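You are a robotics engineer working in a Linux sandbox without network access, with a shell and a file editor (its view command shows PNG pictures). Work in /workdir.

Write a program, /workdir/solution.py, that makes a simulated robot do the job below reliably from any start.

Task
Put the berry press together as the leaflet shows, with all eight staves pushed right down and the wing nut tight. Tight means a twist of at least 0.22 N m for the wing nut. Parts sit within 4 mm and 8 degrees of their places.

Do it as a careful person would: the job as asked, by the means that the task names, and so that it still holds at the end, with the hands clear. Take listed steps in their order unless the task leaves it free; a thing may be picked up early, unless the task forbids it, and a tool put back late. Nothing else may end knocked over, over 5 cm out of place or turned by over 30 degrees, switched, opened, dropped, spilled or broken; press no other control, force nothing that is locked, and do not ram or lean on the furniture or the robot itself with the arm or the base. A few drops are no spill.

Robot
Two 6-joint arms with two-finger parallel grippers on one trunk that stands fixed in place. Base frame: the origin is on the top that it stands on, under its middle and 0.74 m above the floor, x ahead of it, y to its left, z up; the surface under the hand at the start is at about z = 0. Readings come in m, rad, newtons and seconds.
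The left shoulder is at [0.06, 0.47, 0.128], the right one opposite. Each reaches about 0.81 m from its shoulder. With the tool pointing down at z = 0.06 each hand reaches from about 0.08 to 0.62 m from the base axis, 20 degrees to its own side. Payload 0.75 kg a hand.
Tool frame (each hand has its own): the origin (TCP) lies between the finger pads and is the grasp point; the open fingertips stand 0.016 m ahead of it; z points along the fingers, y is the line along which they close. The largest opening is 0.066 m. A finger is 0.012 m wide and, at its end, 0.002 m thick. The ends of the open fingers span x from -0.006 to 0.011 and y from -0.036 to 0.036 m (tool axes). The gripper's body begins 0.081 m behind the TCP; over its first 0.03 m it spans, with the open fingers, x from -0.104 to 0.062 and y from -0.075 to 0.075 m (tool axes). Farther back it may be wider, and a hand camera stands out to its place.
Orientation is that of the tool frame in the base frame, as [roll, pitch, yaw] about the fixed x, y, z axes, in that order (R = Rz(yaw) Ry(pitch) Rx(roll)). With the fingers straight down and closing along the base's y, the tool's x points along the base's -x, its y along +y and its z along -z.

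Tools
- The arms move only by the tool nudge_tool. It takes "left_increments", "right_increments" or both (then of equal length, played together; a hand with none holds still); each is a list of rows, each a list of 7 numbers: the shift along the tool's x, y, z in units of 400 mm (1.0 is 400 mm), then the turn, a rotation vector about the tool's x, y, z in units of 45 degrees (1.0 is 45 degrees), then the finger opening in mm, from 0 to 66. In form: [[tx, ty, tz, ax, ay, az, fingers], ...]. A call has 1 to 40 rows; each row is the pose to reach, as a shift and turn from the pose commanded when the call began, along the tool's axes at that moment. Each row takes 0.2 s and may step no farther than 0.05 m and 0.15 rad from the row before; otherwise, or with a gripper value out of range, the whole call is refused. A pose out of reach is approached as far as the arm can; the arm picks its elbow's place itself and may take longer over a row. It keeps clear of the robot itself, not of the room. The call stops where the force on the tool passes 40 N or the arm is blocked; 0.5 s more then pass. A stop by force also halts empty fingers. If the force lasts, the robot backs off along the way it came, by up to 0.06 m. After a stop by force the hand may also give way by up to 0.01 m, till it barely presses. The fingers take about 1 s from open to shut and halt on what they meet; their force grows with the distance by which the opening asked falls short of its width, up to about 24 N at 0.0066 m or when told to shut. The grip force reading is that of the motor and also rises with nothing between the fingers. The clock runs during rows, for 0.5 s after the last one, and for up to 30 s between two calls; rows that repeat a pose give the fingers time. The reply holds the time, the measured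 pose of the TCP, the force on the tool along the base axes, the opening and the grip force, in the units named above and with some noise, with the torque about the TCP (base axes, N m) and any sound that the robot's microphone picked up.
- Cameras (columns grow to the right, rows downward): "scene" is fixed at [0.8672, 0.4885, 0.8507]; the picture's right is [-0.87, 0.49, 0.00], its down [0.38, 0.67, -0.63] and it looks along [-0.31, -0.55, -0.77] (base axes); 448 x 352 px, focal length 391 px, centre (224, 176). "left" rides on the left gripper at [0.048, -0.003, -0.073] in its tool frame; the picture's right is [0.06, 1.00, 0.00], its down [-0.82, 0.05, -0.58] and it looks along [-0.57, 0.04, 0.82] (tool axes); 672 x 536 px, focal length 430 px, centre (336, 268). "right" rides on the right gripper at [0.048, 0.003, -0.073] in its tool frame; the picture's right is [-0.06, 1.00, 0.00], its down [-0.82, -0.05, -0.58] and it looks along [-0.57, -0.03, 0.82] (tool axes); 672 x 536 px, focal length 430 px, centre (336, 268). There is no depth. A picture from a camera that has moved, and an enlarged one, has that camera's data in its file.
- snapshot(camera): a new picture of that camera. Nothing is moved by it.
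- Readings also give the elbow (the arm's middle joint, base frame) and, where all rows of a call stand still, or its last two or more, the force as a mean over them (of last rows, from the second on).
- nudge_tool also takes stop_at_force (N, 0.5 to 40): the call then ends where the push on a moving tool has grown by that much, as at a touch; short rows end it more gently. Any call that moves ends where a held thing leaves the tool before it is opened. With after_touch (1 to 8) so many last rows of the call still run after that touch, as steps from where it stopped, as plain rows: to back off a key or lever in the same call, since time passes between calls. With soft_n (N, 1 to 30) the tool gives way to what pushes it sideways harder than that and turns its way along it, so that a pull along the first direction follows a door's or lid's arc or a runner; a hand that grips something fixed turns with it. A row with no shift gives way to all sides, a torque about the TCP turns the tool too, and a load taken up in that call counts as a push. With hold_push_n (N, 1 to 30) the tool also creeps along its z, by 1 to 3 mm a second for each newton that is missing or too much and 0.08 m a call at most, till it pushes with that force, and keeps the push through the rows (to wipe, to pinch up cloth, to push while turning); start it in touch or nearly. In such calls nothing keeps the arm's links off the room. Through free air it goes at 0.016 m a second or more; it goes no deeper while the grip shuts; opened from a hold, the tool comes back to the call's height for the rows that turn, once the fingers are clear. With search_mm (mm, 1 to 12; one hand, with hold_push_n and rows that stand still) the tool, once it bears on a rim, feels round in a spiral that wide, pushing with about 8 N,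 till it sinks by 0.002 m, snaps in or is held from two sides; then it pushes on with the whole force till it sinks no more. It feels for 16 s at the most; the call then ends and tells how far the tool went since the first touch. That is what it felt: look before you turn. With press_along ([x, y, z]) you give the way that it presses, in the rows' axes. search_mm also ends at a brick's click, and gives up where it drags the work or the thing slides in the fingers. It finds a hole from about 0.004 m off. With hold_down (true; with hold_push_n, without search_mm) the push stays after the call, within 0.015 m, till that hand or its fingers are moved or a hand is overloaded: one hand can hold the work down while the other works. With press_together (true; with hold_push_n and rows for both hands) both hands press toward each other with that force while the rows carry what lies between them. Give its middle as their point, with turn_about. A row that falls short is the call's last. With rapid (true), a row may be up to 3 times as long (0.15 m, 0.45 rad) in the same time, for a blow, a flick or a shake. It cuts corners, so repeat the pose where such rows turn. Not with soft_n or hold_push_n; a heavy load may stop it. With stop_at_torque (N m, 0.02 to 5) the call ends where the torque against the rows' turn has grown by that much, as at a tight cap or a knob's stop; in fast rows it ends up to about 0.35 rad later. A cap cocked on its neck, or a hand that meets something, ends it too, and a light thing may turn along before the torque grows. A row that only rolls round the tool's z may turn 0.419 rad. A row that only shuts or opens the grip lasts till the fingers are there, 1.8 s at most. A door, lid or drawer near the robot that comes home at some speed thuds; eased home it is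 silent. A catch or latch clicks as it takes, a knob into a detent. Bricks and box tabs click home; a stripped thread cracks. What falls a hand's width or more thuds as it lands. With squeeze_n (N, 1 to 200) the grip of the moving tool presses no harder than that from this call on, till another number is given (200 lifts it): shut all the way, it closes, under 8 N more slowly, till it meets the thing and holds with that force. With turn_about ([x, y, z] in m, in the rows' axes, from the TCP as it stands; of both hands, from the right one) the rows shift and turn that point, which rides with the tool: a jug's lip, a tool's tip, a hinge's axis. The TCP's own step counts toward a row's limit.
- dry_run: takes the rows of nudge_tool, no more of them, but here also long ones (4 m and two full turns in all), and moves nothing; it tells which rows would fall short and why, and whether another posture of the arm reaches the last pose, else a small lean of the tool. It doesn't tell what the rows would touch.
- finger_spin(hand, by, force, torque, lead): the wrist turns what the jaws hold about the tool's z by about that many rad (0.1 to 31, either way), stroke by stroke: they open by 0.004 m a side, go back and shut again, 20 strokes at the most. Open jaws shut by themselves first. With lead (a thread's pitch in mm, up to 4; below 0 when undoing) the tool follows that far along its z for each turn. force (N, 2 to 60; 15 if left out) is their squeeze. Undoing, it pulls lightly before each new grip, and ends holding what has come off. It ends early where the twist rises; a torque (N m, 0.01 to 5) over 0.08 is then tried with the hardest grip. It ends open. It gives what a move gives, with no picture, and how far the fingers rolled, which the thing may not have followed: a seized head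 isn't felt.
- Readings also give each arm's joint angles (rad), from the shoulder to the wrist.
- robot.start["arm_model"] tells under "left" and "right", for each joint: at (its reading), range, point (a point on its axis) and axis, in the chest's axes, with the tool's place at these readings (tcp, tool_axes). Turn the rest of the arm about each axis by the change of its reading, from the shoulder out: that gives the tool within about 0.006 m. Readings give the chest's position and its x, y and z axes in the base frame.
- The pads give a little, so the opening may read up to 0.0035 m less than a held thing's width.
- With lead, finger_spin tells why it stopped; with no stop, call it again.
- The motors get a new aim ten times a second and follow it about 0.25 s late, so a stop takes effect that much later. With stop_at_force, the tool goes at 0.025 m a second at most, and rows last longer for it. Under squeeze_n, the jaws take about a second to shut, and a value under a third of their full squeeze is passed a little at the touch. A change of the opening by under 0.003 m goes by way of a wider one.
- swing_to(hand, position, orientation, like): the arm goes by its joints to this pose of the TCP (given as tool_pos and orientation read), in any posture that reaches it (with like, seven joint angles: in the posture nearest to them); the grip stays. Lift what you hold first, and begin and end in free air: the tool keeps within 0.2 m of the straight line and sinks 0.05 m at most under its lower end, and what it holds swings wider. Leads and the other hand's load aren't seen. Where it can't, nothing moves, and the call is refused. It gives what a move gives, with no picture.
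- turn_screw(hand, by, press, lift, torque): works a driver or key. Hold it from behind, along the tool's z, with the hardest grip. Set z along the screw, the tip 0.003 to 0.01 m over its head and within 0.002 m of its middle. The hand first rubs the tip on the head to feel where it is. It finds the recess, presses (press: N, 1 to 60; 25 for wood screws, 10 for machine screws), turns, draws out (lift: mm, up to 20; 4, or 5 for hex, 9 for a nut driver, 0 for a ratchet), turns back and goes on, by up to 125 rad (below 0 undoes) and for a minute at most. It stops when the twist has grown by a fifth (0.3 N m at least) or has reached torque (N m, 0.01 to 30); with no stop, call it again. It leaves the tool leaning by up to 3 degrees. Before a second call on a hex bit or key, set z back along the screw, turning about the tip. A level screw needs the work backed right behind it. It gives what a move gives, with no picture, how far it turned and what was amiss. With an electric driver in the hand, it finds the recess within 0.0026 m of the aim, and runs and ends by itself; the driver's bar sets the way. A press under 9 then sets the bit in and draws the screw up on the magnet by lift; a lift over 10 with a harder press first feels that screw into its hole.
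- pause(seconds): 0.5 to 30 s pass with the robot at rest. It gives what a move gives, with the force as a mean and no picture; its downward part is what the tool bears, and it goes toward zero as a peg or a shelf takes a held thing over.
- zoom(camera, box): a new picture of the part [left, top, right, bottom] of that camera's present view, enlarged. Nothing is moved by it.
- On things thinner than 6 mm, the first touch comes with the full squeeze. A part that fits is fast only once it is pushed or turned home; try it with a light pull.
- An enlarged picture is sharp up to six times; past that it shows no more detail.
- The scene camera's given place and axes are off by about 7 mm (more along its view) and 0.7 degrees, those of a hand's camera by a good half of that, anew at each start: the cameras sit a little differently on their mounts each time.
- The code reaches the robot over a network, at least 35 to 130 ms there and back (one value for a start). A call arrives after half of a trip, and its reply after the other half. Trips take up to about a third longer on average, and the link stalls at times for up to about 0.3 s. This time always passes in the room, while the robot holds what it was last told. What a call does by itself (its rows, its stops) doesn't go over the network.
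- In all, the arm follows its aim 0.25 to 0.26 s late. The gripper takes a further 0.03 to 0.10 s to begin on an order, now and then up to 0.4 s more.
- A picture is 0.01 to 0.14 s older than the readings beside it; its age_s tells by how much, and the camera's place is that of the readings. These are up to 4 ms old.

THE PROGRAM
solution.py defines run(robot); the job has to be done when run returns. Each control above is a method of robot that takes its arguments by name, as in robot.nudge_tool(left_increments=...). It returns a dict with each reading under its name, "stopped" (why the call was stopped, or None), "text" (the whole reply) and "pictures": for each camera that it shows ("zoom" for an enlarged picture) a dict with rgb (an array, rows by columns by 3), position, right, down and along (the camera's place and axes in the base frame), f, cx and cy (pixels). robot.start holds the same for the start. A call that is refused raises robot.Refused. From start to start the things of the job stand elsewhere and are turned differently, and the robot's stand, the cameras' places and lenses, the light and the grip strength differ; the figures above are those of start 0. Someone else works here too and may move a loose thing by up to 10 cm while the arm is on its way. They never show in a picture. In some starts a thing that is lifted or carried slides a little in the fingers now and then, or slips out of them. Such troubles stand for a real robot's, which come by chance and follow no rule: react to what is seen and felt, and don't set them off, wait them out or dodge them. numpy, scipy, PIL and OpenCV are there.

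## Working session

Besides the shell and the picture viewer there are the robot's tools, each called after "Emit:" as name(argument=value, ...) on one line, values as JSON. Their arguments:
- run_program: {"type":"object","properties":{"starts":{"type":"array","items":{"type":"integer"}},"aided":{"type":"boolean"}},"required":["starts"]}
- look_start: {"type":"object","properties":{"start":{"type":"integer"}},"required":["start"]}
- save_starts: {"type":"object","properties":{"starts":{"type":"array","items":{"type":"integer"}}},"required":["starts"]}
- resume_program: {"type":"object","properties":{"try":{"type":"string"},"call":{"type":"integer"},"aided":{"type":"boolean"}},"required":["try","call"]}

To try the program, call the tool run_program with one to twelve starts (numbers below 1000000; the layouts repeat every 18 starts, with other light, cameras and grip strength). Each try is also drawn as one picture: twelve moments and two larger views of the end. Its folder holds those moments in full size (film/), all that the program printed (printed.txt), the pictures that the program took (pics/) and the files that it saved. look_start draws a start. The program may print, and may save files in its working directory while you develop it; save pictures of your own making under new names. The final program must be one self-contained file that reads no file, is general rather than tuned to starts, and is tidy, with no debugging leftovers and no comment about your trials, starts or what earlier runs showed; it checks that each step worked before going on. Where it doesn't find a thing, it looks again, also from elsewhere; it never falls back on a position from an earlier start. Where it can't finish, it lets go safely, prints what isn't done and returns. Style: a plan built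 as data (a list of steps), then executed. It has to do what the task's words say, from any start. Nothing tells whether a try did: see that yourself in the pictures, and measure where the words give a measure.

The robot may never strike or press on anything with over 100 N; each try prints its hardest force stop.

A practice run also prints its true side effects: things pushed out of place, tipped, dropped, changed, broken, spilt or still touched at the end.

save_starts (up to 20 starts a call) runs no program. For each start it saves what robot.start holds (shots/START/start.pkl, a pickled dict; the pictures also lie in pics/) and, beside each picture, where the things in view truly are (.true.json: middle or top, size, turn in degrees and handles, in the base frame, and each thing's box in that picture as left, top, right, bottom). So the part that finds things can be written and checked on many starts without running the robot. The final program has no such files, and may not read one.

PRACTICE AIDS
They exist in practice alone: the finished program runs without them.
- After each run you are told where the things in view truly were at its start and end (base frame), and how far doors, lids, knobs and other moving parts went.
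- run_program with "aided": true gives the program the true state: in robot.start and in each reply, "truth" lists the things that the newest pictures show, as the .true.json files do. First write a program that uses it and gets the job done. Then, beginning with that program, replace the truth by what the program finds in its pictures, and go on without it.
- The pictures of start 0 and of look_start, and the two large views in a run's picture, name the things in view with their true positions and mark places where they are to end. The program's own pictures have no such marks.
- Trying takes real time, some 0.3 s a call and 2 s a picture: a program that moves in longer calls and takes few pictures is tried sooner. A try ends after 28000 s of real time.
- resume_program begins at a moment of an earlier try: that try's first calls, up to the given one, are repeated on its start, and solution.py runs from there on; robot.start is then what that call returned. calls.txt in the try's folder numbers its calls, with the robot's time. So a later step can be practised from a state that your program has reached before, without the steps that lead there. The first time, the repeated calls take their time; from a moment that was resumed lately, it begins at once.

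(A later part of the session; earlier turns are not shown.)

View /workdir/my/a.png

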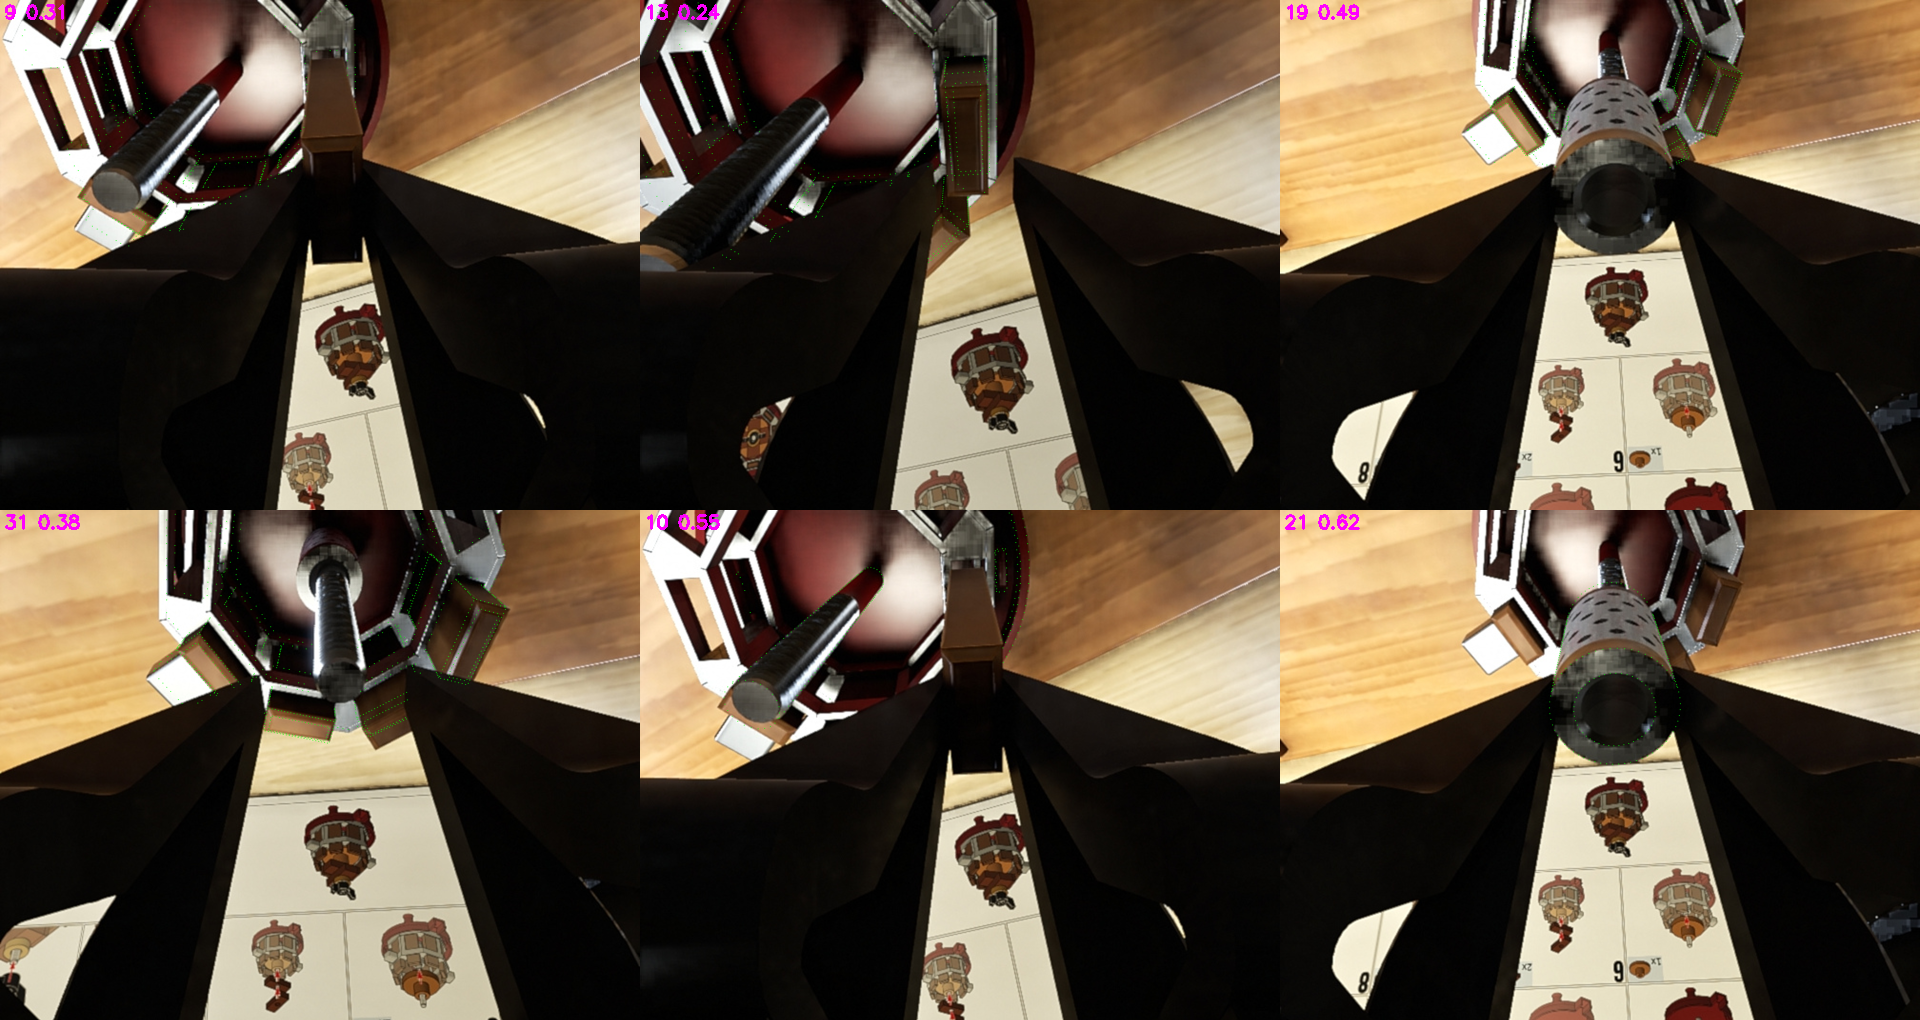

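```bash
cd /workdir/runs/015_start3; sed -n '90,265p' log.txt | grep -v 'took\|n0 ' | sed 's/ dq \[[^]]*\]//; s/ sd \[[^]]*\]//' | cut -c1-110 | head -150
```

```text
[277 593] ==== step 12 fit the pressing plate
[277 593] search 
[277 593] pick right pressing plate 
[278 600]   r 23 rows at [ 412. -493.   96.] err [-1.9 -0.3 -3.7] 0.3° w50.6
[279 600]   see#34 r>pan 0.56 n214 [ 1.5 -0.5  0.1] [ 0.   0.  -0.1]
[279 600]   see#36 r>plate 0.78 n305 [-0.6 -1.3 -0.7] [-0.6 -0.2  0.1]
[280 603]   r 9 rows at [ 412. -487.   43.] err [-1.4  1.1 -0.8] 0.3° w50.6
[281 605]   r 5 rows at [ 412. -487.   44.] err [-1.1  1.4 -0.1] 0.4° w50.6
[281 605] shut_on right pressing plate 
[283 609]   r 5 rows at [ 414. -486.   92.] err [1.  2.1 2.9] 0.6° w30.9
[284 615]   r 25 rows at [ 455. -218.  238.] err [ 1.1 -0.2  4.4] 0.7° w30.9
[284 615] line_up pressing plate  
[285 615]   see#37 r>cage+4 0.51 n32 [-0.2  0.4 -0.4] [ 0.1  0.  -0. ]
[285 615]   see#38 r>pan 0.00 n27 [ 0.  -0.4 -0.2] [-0. -0.  0.]
[285 615]   see#39 r>plate 0.74 n290 [0.6 0.1 0.4] [ 0.4  0.  -0.2]
[285 615]   see#40 r>plate 0.74 n290 [0.6 0.1 0.4] [ 0.4  0.  -0.2]
[286 619]   r 10 rows at [ 452. -219.  227.] err [-1.  -0.8  1.1] 0.2° w30.9
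[287 622]   r 10 rows at [ 453. -217.  226.] err [-0.   0.7  0.4] 0.3° w30.9
[288 624]   r 7 rows at [ 452. -216.  219.] err [-1.4  1.8  9.6] 1.5° w30.9
[288 624] wiggle 
[289 629]   r 23 rows at [ 453. -220.  208.] err [ 0.3 -2.5 -1.7] 0.5° w30.3
[290 632]   r 13 rows at [ 454. -220.  127.] err [ 1.2 -1.8 -0.6] 0.5° w30.2
[290 632] let_go right  pan
[292 636]   r 9 rows at [ 452. -218.  215.] err [-1.  -0.3 -2.9] 0.8° w39.5
[292 636] is_seated pressing plate
[293 636]   see#41 r>cage+4 0.39 n710 [ 0.2 -0.4  0.2] [-0. -0.  0.]
[293 636]   see#42 r>pan 0.60 n83 [ 0.9 -0.7 -0.5] [ 0.1  0.1 -0. ]
[293 636]   see#43 r>plate 0.87 n291 [-0.1 -0.7  0.1] [ 0.2  0.1 -0.1]
[293 636] PRINT pressing plate True [-0.55  0.28  0.06] 0.28734873011730633
[293 636] ==== step 13 fit the lower block
[293 636] search 
[293 636] relay pressing block right
[293 636] pick right pressing block 
[295 646]   r 36 rows at [ 554. -476.   86.] err [-0.6 -0.2 -2.6] 0.2° w34.2
[296 646]   see#44 r>block 0.87 n93 [0.3 0.  0.1] [-0.  -0.4 -0.4]
[297 649]   r 9 rows at [ 555. -476.   34.] err [0.8 0.1 0.3] 0.3° w34.2
[297 649] shut_on right pressing block 
[299 652]   r 5 rows at [ 553. -477.   78.] err [-1.1 -0.9 -1.1] 0.4° w14.8
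[299 652] put_down right 
[300 659]   r 26 rows at [ 445. -436.   69.] err [ 0.7  0.1 -1.2] 0.4° w14.8
[301 659]   see#45 r>block 0.84 n98 [-0.6 -0.4 -0.5] [-0.   0.1  0.3]
[301 659]   see#46 r>block 0.84 n98 [-0.6 -0.4 -0.5] [-0.   0.1  0.3]
[302 661]   r 6 rows at [ 445. -435.   42.] err [0.  0.1 0.6] 0.3° w14.8
[302 661] let_go right 
[304 664]   r 6 rows at [ 445. -435.   96.] err [-0.3  0.6  0. ] 0.4° w29.9
[305 664]   see#47 r>block 0.25 n157 [-14.5   4.   -0. ] [ 0.  -0.3  1.5]
[305 664] PRINT fit the lower block: the pressing block is not where it was
[305 664] search 
[307 676]   r 21 rows at [ 307. -499.  280.] err [-2.6  0.8  2.4] 0.6° w29.9
[319 676] inspect right 
[320 693]   r 13 rows at [ 451. -418.  242.] err [ 0.1 -0.5  2.1] 0.1° w29.9
[321 693]   see#48 r>pan 0.50 n123 [ 0.8 -0.9 -0.6] [-0.1 -0.  -0. ]
[321 693]   see#50 r>block 0.88 n141 [ 0.  -0.2  1.9] [ 0.1  0.  -0. ]
[321 693] relay pressing block right
[321 693] pick right pressing block 
[322 703]   r 19 rows at [ 422. -399.   99.] err [-0.4 -1.3 -4.2] 0.3° w34.1
[323 703]   see#51 r>pan 0.66 n157 [ 1.1  0.5 -0.5] [-0.1 -0.  -0.1]
[323 703]   see#52 r>block 0.77 n95 [-0.4  0.8 -1.1] [-0.1 -0.1  0. ]
[324 706]   r 9 rows at [ 421. -395.   46.] err [-1.2  1.3 -1.4] 0.2° w34.1
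[325 708]   r 5 rows at [ 421. -396.   47.] err [-1.4  1.3 -0.5] 0.4° w34.1
[325 708] shut_on right pressing block 
[327 711]   r 5 rows at [ 421. -395.   91.] err [-1.4  1.8 -2.2] 0.4° w15.0
[327 711] put_down right 
[328 715]   r 15 rows at [ 451. -399.   73.] err [0.7 1.8 2. ] 0.5° w15.0
[329 715]   see#53 r>pan 0.61 n69 [-0.2 -0.3  0.4] [ 0. -0.  0.]
[329 715]   see#55 r>block 0.80 n95 [-0.9  0.3 -1.3] [ 1.6 -0.3 -0.5]
[329 715]   see#56 r>block 0.80 n95 [-0.9  0.3 -1.4] [ 1.7 -0.3 -0.7]
[330 718]   r 6 rows at [ 452. -400.   44.] err [0.7 0.4 0.8] 0.3° w15.0
[330 718] let_go right 
[332 720]   r 6 rows at [ 450. -399.   95.] err [-0.9  0.9 -3.1] 0.4° w29.9
[333 720]   see#57 r>cage+4 0.43 n361 [-0.1 -0.3 -0.3] [-0.  0.  0.]
[333 720]   see#58 r>pan 0.68 n176 [ 0.   0.2 -0.7] [-0.1 -0.1  0. ]
[333 720]   see#59 r>block 0.33 n161 [-12.6  -0.4   0.5] [ 0.2  0.5 -1.5]
[333 720] PRINT fit the lower block: the pressing block is not where it was
[333 720] search 
[334 720]   see#60 s>block 0.72 n147 [-6.2 -9.9 -9.3] [-0.8 -1.3  0. ]
[334 720] relay pressing block right
[334 720] pick right pressing block 
[335 731]   r 14 rows at [ 433. -395.  102.] err [ 0.1 -0.1 -1.3] 0.5° w33.8
[336 731]   see#61 r>pan 0.61 n194 [ 0.5 -1.   0.7] [ 0.  -0.  -0.1]
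[336 731]   see#63 r>block 0.78 n89 [-1.4 -1.6 -0.4] [ 0.1 -0.1 -0.2]
[337 734]   r 9 rows at [ 431. -396.   49.] err [-0.1  0.4  0.7] 0.2° w33.8
[337 734] shut_on right pressing block 
[339 736]   r 5 rows at [ 430. -398.   91.] err [-1.4 -0.9 -2.1] 0.4° w14.7
[339 736] put_down right 
[341 744]   r 30 rows at [ 417. -423.   72.] err [ 0.9 -0.9 -0.2] 0.7° w14.7
[342 744]   see#64 r>block 0.81 n98 [-0.7 -0.6 -0.6] [ 0.5  0.  -0.1]
[342 744]   see#65 r>block 0.81 n98 [-0.7 -0.6 -0.7] [ 0.5  0.1 -0.1]
[343 747]   r 6 rows at [ 417. -421.   45.] err [0.4 0.3 0.9] 0.4° w14.7
[343 747] let_go right 
[345 750]   r 6 rows at [ 455. -422.   83.] err [-0.4 -0.9  0.7] 0.2° w29.7
[346 750]   see#66 r>block 0.84 n163 [12.2  0.2 -0.2] [-0.6 -0.3  3.3]
[346 750] pick right pressing block 
[347 754]   r 14 rows at [ 414. -405.   88.] err [-0.4 -0.2 -0.4] 0.5° w47.8
[348 754]   see#67 r>block 0.82 n151 [ 0.8  0.3 -0.2] [-0.4 -0.2  0.3]
[349 757]   r 9 rows at [ 414. -403.   33.] err [-1.2  1.5  0.3] 0.3° w47.6
[350 758]   r 5 rows at [ 416. -402.   33.] err [0.2 2.6 0.4] 0.4° w47.6
[350 758] shut_on right pressing block 
[352 761]   r 5 rows at [ 413. -403.   75.] err [-2.5  1.9 -3.3] 0.5° w29.2
[353 768]   r 26 rows at [ 460. -217.  215.] err [ 0.7  0.5 -2.3] 0.5° w29.2
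[353 768] line_up pressing block  
[354 768]   see#68 r>cage+4 0.28 n381 [-0.9  0.1  0.8] [ 0.  0. -0.]
[354 768]   see#69 r>pan 0.54 n83 [-0.2  0.7 -1.3] [0.1 0.1 0.2]
[354 768]   see#70 r>block 0.83 n222 [ 0.1 -0.2 -0.3] [-0.2 -0.1  0. ]
[354 768]   see#71 r>block 0.82 n222 [ 0.1 -0.2 -0.3] [-0.2 -0.   0. ]
[355 772]   r 10 rows at [ 459. -217.  209.] err [ 0.1  0.5 -1.5] 0.2° w29.2
[356 774]   r 10 rows at [ 459. -219.  210.] err [ 0.  -1.2 -0.4] 0.4° w29.2
[357 777]   r 10 rows at [ 459. -217.  211.] err [ 0.3  0.5 -0. ] 0.3° w29.2
[358 780]   r 10 rows at [ 459. -217.  212.] err [-0.2  0.8  0.8] 0.4° w29.2
[359 782]   r 10 rows at [ 459. -218.  209.] err [ 0.1 -0.7 -1.8] 0.4° w29.2
[360 784]   r 6 rows at [ 458. -216.  204.] err [-0.7  1.1  7. ] 0.7° w29.2
[360 784] wiggle 
[361 790]   r 23 rows at [ 457. -217.  204.] err [-2.3  0.1  6.9] 0.7° w29.2
[362 791]   r 3 rows at [ 457. -217.  218.] err [-1.8  0.6 -0.2] 0.4° w29.2
[362 791] line_up pressing block  
[363 791]   see#72 r>cage+4 0.29 n373 [-0.8  0.   0.7] [0.  0.1 0. ]
[363 791]   see#73 r>pan 0.54 n92 [-0.2  0.5 -0.6] [0.  0.  0.1]
[363 791]   see#74 r>block 0.82 n222 [ 0. -0.  0.] [ 0. -0.  0.]
[363 791]   see#75 r>block 0.82 n222 [ 0. -0.  0.] [ 0. -0.  0.]
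[364 794]   r 10 rows at [ 459. -218.  212.] err [-0.3 -0.3  0.7] 0.2° w29.2
[365 794]   see#76 r>cage+4 0.29 n387 [-0.6  0.   0.9] [ 0. -0.  0.]
[365 794]   see#77 r>pan 0.51 n81 [-0.   0.2 -1.2] [0.  0.  0.1]
[365 794]   see#78 r>block 0.83 n222 [-0. -0.  0.] [0. 0. 0.]
[365 794]   see#79 r>block 0.83 n222 [-0. -0.  0.] [0. 0. 0.]
[366 798]   r 10 rows at [ 460. -217.  210.] err [ 0.8  0.5 -0.6] 0.4° w29.2
[367 800]   r 10 rows at [ 459. -218.  212.] err [-0.4 -0.4  0.7] 0.3° w29.2
[368 803]   r 10 rows at [ 459. -217.  210.] err [-0.5  0.2 -0.6] 0.4° w29.2
[369 806]   r 10 rows at [ 459. -218.  212.] err [ 0.1 -0.3  1.4] 0.4° w29.2
[370 806]   see#80 r>cage+4 0.27 n392 [-0.8 -0.1  0.8] [0. 0. 0.]
[370 806]   see#81 r>pan 0.54 n79 [-0.   0.2 -1. ] [0.  0.  0.1]
[370 806]   see#82 r>block 0.83 n222 [0. 0. 0.] [ 0. -0. -0.]
[370 806]   see#83 r>block 0.83 n223 [0. 0. 0.] [ 0. -0. -0.]
[371 809]   r 10 rows at [ 459. -217.  210.] err [ 0.3  0.3 -0.5] 0.3° w29.2
[372 812]   r 10 rows at [ 459. -217.  211.] err [0.2 0.  0.1] 0.3° w29.2
[373 814]   r 7 rows at [ 458. -216.  204.] err [-1.4  1.6  9. ] 1.0° w29.2
[373 814] wiggle 
[374 819]   r 23 rows at [ 457. -217.  204.] err [-2.2  0.8  9.1] 1.2° w29.2
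[375 820]   r 3 rows at [ 457. -216.  217.] err [-1.7  1.   0.1] 0.5° w29.2
[375 820] line_up pressing block  
[376 820]   see#84 r>cage+4 0.30 n382 [-0.9 -0.1  0.6] [0. 0. 0.]
[376 820]   see#85 r>pan 0.52 n91 [-0.1  0.3 -0.9] [0.  0.  0.1]
[376 820]   see#86 r>block 0.84 n222 [-0.  0.  0.] [-0. -0.  0.]
[376 820]   see#87 r>block 0.83 n222 [-0.  0.  0.] [-0. -0.  0.]
[377 824]   r 10 rows at [ 459. -218.  211.] err [-0.2 -0.6 -0.1] 0.1° w29.2
[378 826]   r 10 rows at [ 458. -216.  211.] err [-0.8  1.4  0.1] 0.6° w29.2
[379 829]   r 10 rows at [ 460. -218.  210.] err [ 0.7 -0.3 -0.4] 0.4° w29.2
[380 832]   r 10 rows at [ 459. -217.  211.] err [ 0.2  0.1 -0.1] 0.1° w29.2
[381 832]   see#88 r>cage+4 0.28 n388 [-0.8 -0.   0.8] [0. 0. 0.]
[381 832]   see#89 r>pan 0.56 n81 [-0.1  0.2 -0.9] [0.  0.  0.1]
[381 832]   see#90 r>block 0.83 n222 [-0.  0.  0.] [-0.  0. -0.]
```

```bash
cd /workdir; wc -l src/*; cat src/l_plan.py src/k_assembly.py
```

```text
   117 src/a_geometry.py
   119 src/b_shapes.py
   196 src/c_parts.py
   237 src/d_vision.py
    94 src/e_belief.py
   197 src/f_finding.py
   271 src/g_arm.py
   228 src/h_world.py
   140 src/i_grasps.py
   193 src/j_handling.py
   426 src/k_assembly.py
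    42 src/l_plan.py
  2260 total


# ---------------------------------------------------------------- the plan

@dataclass
class Step:
    name: str
    do: Callable
    worked: Callable
    arguments: tuple = ()


def make_plan():
    seats = [("the cage", Seat(CAGE, PAN, shift(z=PAN_FLOOR + 30 * MM), 10 * MM, 1 * MM))]
    seats += [(f"stave {number + 1}", in_slot(number)) for number in range(8)]
    seats += [("the drain tube", on_spindle(TUBE, PAN_FLOOR, 1 * MM)),
              ("the pressing plate", on_spindle(PLATE, PAN_FLOOR + 50 * MM, 0.7 * MM)),
              ("the lower block", on_spindle(BLOCK, PAN_FLOOR + 84 * MM, 0.5 * MM)),
              ("the upper block", on_spindle(BLOCK, PAN_FLOOR + 100 * MM, 0.5 * MM, np.pi / 2)),
              ("the thrust collar", on_spindle(COLLAR, PAN_FLOOR + 116 * MM, 0.7 * MM)),
              ("the wing nut", on_spindle(NUT, PAN_FLOOR + 126 * MM, 0.4 * MM))]
    return [Step("find the parts", Assembly.survey, lambda job: all(thing.found for thing in job.things)),
            Step("bring the pan within reach", Assembly.bring_pan, Assembly.pan_is_near),
            *[Step(f"fit {name}", Assembly.fit_part, Assembly.is_seated, (seat,)) for name, seat in seats]]


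def carry_out(job, step, tries=4):
    for _ in range(tries):
        try:
            step.do(job, *step.arguments)
            if step.worked(job, *step.arguments):
                return True
        except Trouble as trouble:
            print(f"{step.name}: {trouble}")
    return False


def run(robot):
    job, plan = Assembly(robot), make_plan()
    for step in plan:
        if not carry_out(job, step):
            return


# ---------------------------------------------------------------- putting the press together

WORKING_REACH = 0.475
MOST_SLANT = {CAGE: 4 * DEG, TUBE: 4 * DEG, NUT: 4 * DEG, PLATE: 31 * DEG, BLOCK: 31 * DEG, COLLAR: 31 * DEG}


@dataclass(eq=False)
class Seat:
    """Where a part belongs: a pose in the frame of the pan or the cage."""
    kind: Kind
    base: Kind
    local: np.ndarray
    entry: float              # how high above its seat it meets the mouth that it has to go into or over
    play: float               # how far off the middle it may then be
    thing: Thing = None


def on_spindle(kind, bottom, play, yaw=0.0):
    return Seat(kind, PAN, shift(z=bottom + kind.height(UPRIGHT)) @ turn(EZ, yaw), SPINDLE_TOP - bottom, play)


def in_slot(number):
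    return Seat(STAVE, CAGE, turn(EZ, number * np.pi / 4) @ shift(SLOT_RADIUS, 0, 10 * MM), 60 * MM, 1 * MM)


def to_segment(points, a, b):
    """How far points lie from the way from a to b, seen from above."""
    points, way = (points - a)[..., :2], (b - a)[:2]
    return np.linalg.norm(points - np.clip(points @ way / (way @ way + 1e-9), 0, 1)[..., None] * way, axis=-1)


class Assembly(Handling):
    def __init__(self, robot):
        super().__init__(robot)
        self.pan, self.cage = self.all(PAN)[0], self.all(CAGE)[0]
        self.helper, self.builder = self.arms
        self.site = self.meeting = None

    def loose(self, kind=None):
        return [t for t in self.things if not t.fitted and t is not self.pan and kind in (None, t.kind)]

    def survey(self):
        """Finds the parts, and learns how each hand truly stands."""
        self.find_board()
        for arm in self.arms:
            self.rest(arm)
        self.discover(self.mosaic(self.cells()), self.scene, self.cells(), self.things)
        staves = [t.position for t in self.all(STAVE) if t.found]
        if not staves or not self.pan.found:
            self.search([self.pan, self.all(STAVE)[0]])
            staves = [t.position for t in self.all(STAVE) if t.found]
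        self.helper, self.builder = sorted(self.arms, key=lambda arm: norm(arm.shoulder - np.mean(staves, 0)))
        for arm, place in ((self.helper, np.mean(staves, 0)), (self.builder, self.pan.position + 0.1 * self.builder.side * EY)):
            view = self.inspect(arm, place * [1, 1, 0], landmarks=5)
            if view:
                self.discover(view, arm.camera, self.cells(place, 0.2), self.things)
            self.rest(arm)
        self.search(self.things)

    # ---- room to work

    def standing(self, thing):
        """What a hand has to mind as it gets a thing, the arms aside."""
        return self.obstacles(thing, *self.arms)

    def hinders(self, kind, points, site):
        """Whether a thing with these points would be in the way of the pan, or of a hand beside the press."""
        start, spout = self.pan.position, self.pan.pose[:3, :3] @ [0, -0.09, 0]
        for offset, radius, height in ((0 * spout, PAN_RADIUS + 10 * MM, 0), (spout, 35 * MM, 32 * MM)):
            way = to_segment(points, start + offset, site + offset)
            nearing = way < to_segment(points, start + offset, start + offset) - 2 * MM
            if ((way < radius) & nearing & (points[:, 2] > height)).any():
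                return True
        return kind is not CAGE and norm((points.mean(0) - site)[:2]) < 0.15

    def is_gettable(self, thing, obstacles):
        return any(next(free_grasps(arm, thing, obstacles, lambda grasp: release_pose(thing.kind, grasp.held) is not None), None)
                   for arm in self.arms)

    def choose_site(self):
        """A place on the board where the builder reaches all round the press, and what must be moved beforehand."""
        options = []
        for x, y in itertools.product(np.arange(-0.09, 0.091, 0.015), np.arange(-0.33, 0.331, 0.015)):
            site = apply(self.board.pose, [x, y, BOARD_TOP])
            if 0.36 < norm((site - self.builder.shoulder)[:2]) < WORKING_REACH:
                blockers = [t for t in self.loose() if self.hinders(t.kind, apply(t.pose, t.shape.corners), site)]
                cost = 0.5 * norm(site - self.pan.position) + 0.12 * len(blockers) + 1.5 * max(0, 0.22 - abs(site[1]))
                options.append((cost, site, blockers))
        for _, self.site, blockers in sorted(options, key=lambda option: option[0])[:60:3]:
            for thing in self.loose():
                later = Obstacles(self.bodies([thing, self.pan, self.cage, *self.arms]) + [(PRESS, shift(*self.site))], self.board.pose)
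                if thing.kind not in (STAVE, CAGE) and thing not in blockers and not self.is_gettable(thing, later):
                    blockers.append(thing)
            if all(self.free_spots(thing, self.builder) for thing in blockers):
                return sorted(blockers, key=lambda thing: -thing.shape.radius)
        raise Trouble("there is no room to work in")

    def free_spots(self, thing, taker):
        """Level places [(cost, point)] with room round them; the best are where the taker reaches from straight above."""
        radius = {CAGE: 66 * MM, TUBE: 13 * MM}.get(thing.kind, thing.shape.radius)
        grid = np.array([[x, y, 0] for x in np.arange(-0.42, 0.14, 0.015) for y in np.arange(-0.52, 0.53, 0.015)])
        spots = apply(self.board.pose, grid[np.abs(grid[:, 1]) + 0.6 * radius < 0.53])
        reaches = np.linalg.norm((spots - taker.shoulder)[:, :2], axis=1)
        outside = beyond_board(self.board.pose, spots)
        others = self.standing(thing).points
        gaps = KDTree(others[:, :2]).query(spots[:, :2])[0] - radius
        tall = KDTree(others[others[:, 2] > 0.08, :2]).query(spots[:, :2])[0]
        usable = (reaches > 0.17 + radius) & (reaches < 0.68) & ((outside > radius + 0.01) | (outside < -0.5 * radius - 0.012))
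        costs = (0.5 * np.linalg.norm(spots - thing.position, axis=1) + 0.3 * np.linalg.norm(spots - self.site, axis=1)
                 + 4 * np.maximum(0, 0.055 - gaps) + 3 * np.maximum(0, 0.13 - tall) + 3 * np.maximum(0, 0.33 - reaches)
                 + 2 * np.maximum(0, reaches - 0.54) + 0.4 * (reaches > 0.572))
        ring = np.c_[circle(radius + 6 * MM, 12), np.full(12, 0.05)]
        return [(costs[k], spots[k] + EZ * self.level(spots[k])) for k in np.argsort(costs)
                if usable[k] and gaps[k] > 18 * MM and not self.hinders(thing.kind, spots[k] + ring, self.site)]

    def table_plan(self, arm, thing, held, width, spots):
        """The best (cost, pose) in which an arm that holds a thing like this can let go of it at one of the spots."""
        way, obstacles, near = release_pose(thing.kind, held), self.standing(thing), []
        if way is None:
            return None
        reach = 0.6 + HAND * norm((way @ held)[:2, 2])
        for cost, p in spots:
            if len(near) < 14 and norm((p - arm.shoulder)[:2]) < reach - 0.025 and all(norm(p - n) > 25 * MM for _, n in near):
                near.append((cost, p))

        def fits(goal, bodies):
            return (obstacles.gap(bodies) > 9 * MM and obstacles.gap([(thing.shape, goal)]) > 12 * MM
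                    and obstacles.height(bodies) > 0 and not self.hinders(thing.kind, apply(goal, thing.shape.corners), self.site))

        goals = [(3 * cost, shift(*p + EZ * (thing.kind.height(way) + 3 * MM)) @ turn(EZ, yaw) @ way)
                 for cost, p in near for yaw in np.arange(24) * 15 * DEG]
        return best_goal(arm, held, width + 14 * MM, goals, (0, 0.042), fits)

    def set_aside(self, arm, taker):
        """Puts what an arm holds on the table, for the taker."""
        thing = arm.held
        plan = self.table_plan(arm, thing, inv(thing.local), arm.hold.width, self.free_spots(thing, taker))
        if plan is None:
            raise Trouble(f"there is no place to put the {thing.kind.name} down")
        self.put_down(arm, plan[1])

    def relay(self, thing, taker):
        """Moves a thing towards where the taker gets it from straight above, the right way up and out of the way."""
        spots, options = self.free_spots(thing, taker), []
        for arm in self.arms:
            tried = set()

            def style(grasp):
                return round(slant(thing.kind, grasp.held) / (15 * DEG)), grasp.held[2, 0] > 0

            for grasp in free_grasps(arm, thing, self.standing(thing),
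                                     lambda g: style(g) not in tried and release_pose(thing.kind, g.held) is not None):
                tried.add(style(grasp))
                plan = self.table_plan(arm, thing, grasp.held, grasp.pinch.width, spots)
                if plan:
                    options.append((plan[0] + 0.5 * grasp.cost, arm, grasp))
        if not options:
            raise Trouble(f"neither hand can get at the {thing.kind.name}")
        _, arm, grasp = min(options, key=lambda option: option[0])
        self.make_way(arm)
        self.pick(arm, thing, grasp)
        self.set_aside(arm, taker)

    def spindle_grasp(self, place, roll):
        """The most upright pose in which the builder can hold the spindle of a pan that stands at a place."""
        arm = self.builder
        for pitch in np.arange(20, 80, 2) * DEG:
            axes = turn(EZ, heading_of(place - arm.shoulder)) @ turn(EY, -pitch) @ pose(axes=DOWN) @ turn(EZ, roll)
            T = shift(*place) @ tool_at(SPINDLE, axes[:3, 2], axes[:3, 1])
            if arm.joints_for(T, 0.05) is not None:
                return T
        raise Trouble("the pan is out of reach")

    def bring_pan(self):
        """Clears the way, and slides the pan by its spindle to where the builder can work on it."""
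        arm = self.builder
        self.search(self.things)
        for thing in self.choose_site():
            self.relay(thing, arm)
        self.make_way(arm)
        arm.opening = 45 * MM
        T = self.spindle_grasp(self.pan.position, 0)
        self.travel(arm, T @ shift(z=-STAND_OFF), T[:3, 2])
        self.sight(arm, self.pan)
        T = self.spindle_grasp(self.pan.position, 0)
        arm.follow(arm.line(arm.pose_at(arm.goal), T) + [arm.must_reach(T)])
        arm.set_opening(0)
        if arm.width < 6 * MM:
            raise Trouble("the fingers missed the spindle")
        grip, lead = apply(inv(arm.pose), self.pan.position + SPINDLE.centre), np.zeros(3)
        place = self.pan.position.copy()
        for _ in range(4):
            way = np.linspace(place, self.site + lead, 3 + int(norm(self.site - place) / (8 * MM)))[1:]
            goals = [arm.must_reach(self.spindle_grasp(p, 0)) for p in way]
            arm.follow(goals + goals[-1:], free=False)
            short = (self.site - apply(arm.pose, grip)) * [1, 1, 0]
            place, lead = self.site + lead, lead + 0.8 * short
            if norm(short) < 10 * MM:
                break
        arm.relax()
        stands = pose([*apply(arm.pose, grip)[:2], BOARD_TOP], self.pan.pose)
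        arm.set_opening(45 * MM)
        self.withdraw(arm, -0.07 * arm.pose[:3, 2])
        self.pan.put(stands, spread_of(np.array([4, 4, 0.3]) * MM, np.array([0.3, 0.3, 15]) * DEG))
        self.pan.found = False
        self.search([self.pan])

    def pan_is_near(self):
        if self.pan.found and norm((self.pan.position - self.builder.shoulder)[:2]) < WORKING_REACH + 0.015:
            self.site = self.pan.position.copy()
            return True
        return False

    # ---- getting a part into the builder's hand

    def base_of(self, seat):
        return self.all(seat.base)[0]

    def seat_plan(self, seat, thing, held, width):
        """The best of the seat's equal poses for a thing held like this, and how far above it the hand must let go."""
        base, obstacles = self.base_of(seat).pose, self.standing(thing)
        top = SPINDLE_TOP - PAN_FLOOR + 5 * MM if seat.kind is CAGE else seat.entry
        for drop in (0, 4 * MM, 8 * MM, 12 * MM)[:4 if seat.kind in (TUBE, CAGE) else 1]:
            goals = [(0, moved(base @ seat.local @ like, drop * EZ)) for like in seat.kind.likes()]
            goals = [(cost, goal) for cost, goal in goals if (goal @ held)[2, 2] < -0.7]
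            plan = best_goal(self.builder, held, width + 7 * MM, goals, (0, top + 25 * MM - drop),
                             lambda _, bodies: obstacles.gap(bodies) > 1.2 * MM)
            if plan:
                return inv(base) @ moved(plan[1], -drop * EZ), drop
        return None

    def direct_grasp(self, seat, thing):
        upright = free_grasps(self.builder, thing, self.standing(thing), lambda g: slant(thing.kind, g.held) < MOST_SLANT[thing.kind])
        return next((g for g in itertools.islice(upright, 30) if self.seat_plan(seat, thing, g.held, g.pinch.width)), None)

    def fetch(self, seat):
        """Gets a part for the seat into the builder's hand, by way of the table if it must."""
        self.search(self.loose(seat.kind))
        thing = min(self.loose(seat.kind), key=lambda t: norm(t.position - self.builder.shoulder))
        for _ in range(4):
            grasp = self.direct_grasp(seat, thing)
            if grasp:
                self.make_way(self.builder)
                return self.pick(self.builder, thing, grasp)
            self.relay(thing, self.builder)
        raise Trouble(f"the {thing.kind.name} cannot be taken the right way")

    def meeting_poses(self, held, taken):
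        """Poses for a stave between the hands, its free end towards the builder: the last one used, then others."""
        across = -self.builder.side
        for x, y, z in itertools.product(np.arange(0.38, 0.59, 0.04), np.arange(-0.04, 0.13, 0.04), (0.12, 0.16, 0.2)):
            for heading, tilt in itertools.product(np.array([45, 65, 85]) * DEG, np.array([40, 50]) * DEG):
                along = np.array([np.cos(heading) * np.sin(tilt), across * np.sin(heading) * np.sin(tilt), -np.cos(tilt)])
                level = unit(cross(along, EZ))
                side = unit(cross(held[:3, 2], taken[:3, 2]))
                axes = np.c_[along, level, cross(along, level)] @ np.array([taken[:3, 2], side, cross(taken[:3, 2], side)])
                for roll in (0, 0.35, -0.35):
                    for flip in (0, np.pi):
                        T = pose([x, across * y, z], rot(along * (roll + flip)) @ axes)
                        if (T @ held)[2, 2] < -0.4:
                            yield T

    def meeting_plan(self, stave, held):
        """Where the helper can hold a stave out, and the builder's pose on its free end."""
        end = -int(np.sign(apply(held, FINGER_TIP * EZ)[2]))
        takes = [tool_at(STAVE_ENDS[end], -end * EZ, sign * EX) for sign in (1, -1)]
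        options = []
        for T in self.meeting_poses(held, takes[0]):
            given = self.helper.joints_for(T @ held, 0.15)
            for taken in takes if given is not None else ():
                joints = [given] + [self.builder.joints_for(T @ taken @ shift(z=-back), 0.15) for back in (0, STAND_OFF)]
                if all(q is not None for q in joints):
                    strain = sum(0.4 * abs(q[3]) + 3 * max(0, 0.55 - q[4]) + 0.1 * abs(q[5]) + 3 * max(0, 0.8 - q[2]) for q in joints)
                    familiar = 0 if self.meeting is None else 5 * norm(T[:3, 3] - self.meeting)
                    options.append((strain + 5 * T[2, 3] + familiar, T, taken, joints))
        room = self.standing(stave)
        for _, T, taken, joints in sorted(options, key=lambda option: option[0])[:400]:
            giver, *takers = [arm.bodies(q, 40 * MM) for arm, q in zip((self.helper, self.builder, self.builder), joints)]
            if all(min(room.gap(bodies), room.height(bodies)) > 22 * MM for bodies in (giver, *takers)):
                if Obstacles(giver, room.board).gap(takers[0]) > 14 * MM:
                    return T, taken, STAVE_ENDS[end]
        return None

    def fetch_stave(self):
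        """The helper picks a stave up and holds it out, and the builder takes it by its end."""
        giver, taker = self.helper, self.builder
        if not giver.held:
            if not any(t.found for t in self.loose(STAVE)):
                self.search(self.loose(STAVE)[:1])
            stave = min((t for t in self.loose(STAVE) if t.found), key=lambda t: norm(t.position - giver.shoulder))
            grasps = free_grasps(giver, stave, self.standing(stave), lambda g: g.held[2, 0] * g.pinch.centre[2] < 0)
            grasp = next((g for g in itertools.islice(grasps, 6) if self.meeting_plan(stave, g.held)), None)
            if grasp is None:
                self.relay(stave, giver)
                raise Trouble("a stave had to be moved first")
            self.pick(giver, stave, grasp)
        stave = giver.held
        plan = self.meeting_plan(stave, inv(stave.local))
        if plan is None:
            self.set_aside(giver, giver)
            raise Trouble("the stave cannot be handed over as it is held")
        T, taken, spot = plan
        self.meeting = T[:3, 3]
        self.travel(giver, T @ inv(stave.local))
        self.see_held(self.look(giver, landmarks=0), giver)
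        taker.opening = 30 * MM
        self.travel(taker, stave.pose @ taken @ shift(z=-STAND_OFF), (stave.pose @ taken)[:3, 2])
        if not self.see(taker.snapshot(), taker.camera, stave):
            raise Trouble("the builder does not see the stave that is held out")
        T = stave.pose @ taken
        near = T @ shift(z=-0.45 * STAND_OFF)
        taker.follow(taker.line(taker.pose_at(taker.goal), near, 12 * MM) + taker.line(near, T, 6 * MM) + [taker.must_reach(T)])
        self.shut_on(taker, stave, spot)
        giver.held = None
        giver.set_opening(46 * MM)
        self.withdraw(giver, -0.06 * giver.pose[:3, 2])
        self.see_held(taker.snapshot(), taker)

    # ---- fitting a part

    def see_press(self, view, camera):
        """Learns where the press stands; False if it is not where it was."""
        return any([self.see(view, camera, thing) for thing in (self.cage, self.pan) if thing is self.pan or thing.fitted])

    def line_up(self, seat, local, rise):
        """Brings the held part to hover straight above its seat."""
        arm, thing, base = self.builder, self.builder.held, self.base_of(seat)
        for _ in range(4):
            view = arm.snapshot()
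            if not self.see_press(view, arm.camera):
                raise Trouble("the press is not where it was")
            self.see_held(view, arm)
            T = moved(base.pose @ local @ inv(thing.local), rise * EZ)
            foot = apply(inv(arm.pose), thing.position - EZ * thing.kind.height(UPRIGHT))
            miss = arm.miss(T, foot, EZ)
            arm.settle(T, -EZ, foot, seat.play)
            if miss < 2 * seat.play:
                return

    def lower(self, distance, pace):
        """Carries on downward; returns how far the hand fell short."""
        arm = self.builder
        height, goals = arm.position[2], arm.onward(-distance * EZ, pace)
        arm.follow(goals + goals[-1:], free=False)
        self.check_hold(arm)
        return arm.position[2] - height + distance

    def rise_of(self, seat, thing):
        return thing.position[2] - (self.base_of(seat).pose @ seat.local)[2, 3]

    def wiggle(self, width):
        """Stirs the hand in a widening circle while it presses on, so that a part on a rim finds its way in."""
        arm = self.builder
        start = arm.pose_at(arm.goal)
        ring = np.c_[np.tile(circle(1, 7), (3, 1)), np.zeros(21)] * np.linspace(0.2, 1, 21)[:, None] * width
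        arm.follow([arm.must_reach(moved(start, offset)) for offset in (*ring, np.zeros(3), np.zeros(3))], free=False)

    def enter(self, seat, local):
        """Gets the held part into its mouth, lining it up anew whenever it catches."""
        arm, thing = self.builder, self.builder.held
        for _ in range(4):
            self.line_up(seat, local, seat.entry + 6 * MM)
            self.lower(self.rise_of(seat, thing) - seat.entry + 10 * MM, 3 * MM)
            if seat.kind is NUT:
                return
            if self.rise_of(seat, thing) > seat.entry - 4.5 * MM:
                self.wiggle(4 * MM)
            if self.rise_of(seat, thing) < seat.entry - 4.5 * MM:
                return
            self.withdraw(arm, 22 * MM * EZ)
        raise Trouble(f"the {thing.kind.name} does not go in")

    def fit_part(self, seat):
        arm = self.builder
        if not arm.held:
            self.fetch_stave() if seat.kind is STAVE else self.fetch(seat)
        thing, base = arm.held, self.base_of(seat)
        plan = self.seat_plan(seat, thing, inv(thing.local), arm.hold.width)
        if plan is None:
            self.set_aside(arm, self.helper if seat.kind is STAVE else arm)
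            raise Trouble(f"the {thing.kind.name} cannot be fitted as it is held")
        local, drop = plan

        def above(rise):
            return moved(base.pose @ local @ inv(thing.local), rise * EZ)

        if seat.kind is CAGE:
            self.travel(arm, above(SPINDLE_TOP - PAN_FLOOR + 12 * MM))
            arm.follow(arm.line(arm.pose_at(arm.goal), above(seat.entry + 20 * MM), 15 * MM))
        else:
            self.travel(arm, above(seat.entry + 13 * MM))
        self.enter(seat, local)
        if seat.kind is NUT:
            return self.screw_down(seat)
        self.lower(self.rise_of(seat, thing) - drop + 3 * MM, 7 * MM)
        seat.thing = thing
        self.let_go(arm, 7 * MM, base)
        thing.put(base.pose @ local, spread_of(np.array([1.2, 1.2, 3]) * MM, np.array([1.5, 1.5, 3]) * DEG), base)
        thing.fitted = True
        self.withdraw(arm, EZ * max(0.045, SPINDLE_TOP + 0.045 - arm.position[2] if seat.kind is not STAVE else 0))

    def misfit(self, seat):
        """How far a fitted part lies from its seat, as a distance and an angle."""
        local = inv(seat.local) @ seat.thing.local
        angle = min(norm(rotvec(local @ like)) for like in seat.kind.likes(120))
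        return norm(local[:3, 3]), angle

    def is_seated(self, seat):
        if seat.thing is None:
            return False
        arm, thing = self.builder, seat.thing
        view = arm.snapshot()
        self.see_press(view, arm.camera)
        seen = self.see(view, arm.camera, thing)
        distance, angle = self.misfit(seat)
        print(seat.kind.name, seen, (inv(seat.local) @ seat.thing.local)[:3, 3] / MM, angle / DEG)
        return True

    def screw_down(self, seat):
        _S['save']('n')
        arm = self.builder
        print('rise', self.rise_of(seat, arm.held) / MM, arm.q[5])
        arm.snapshot()
        raise SystemExit
```

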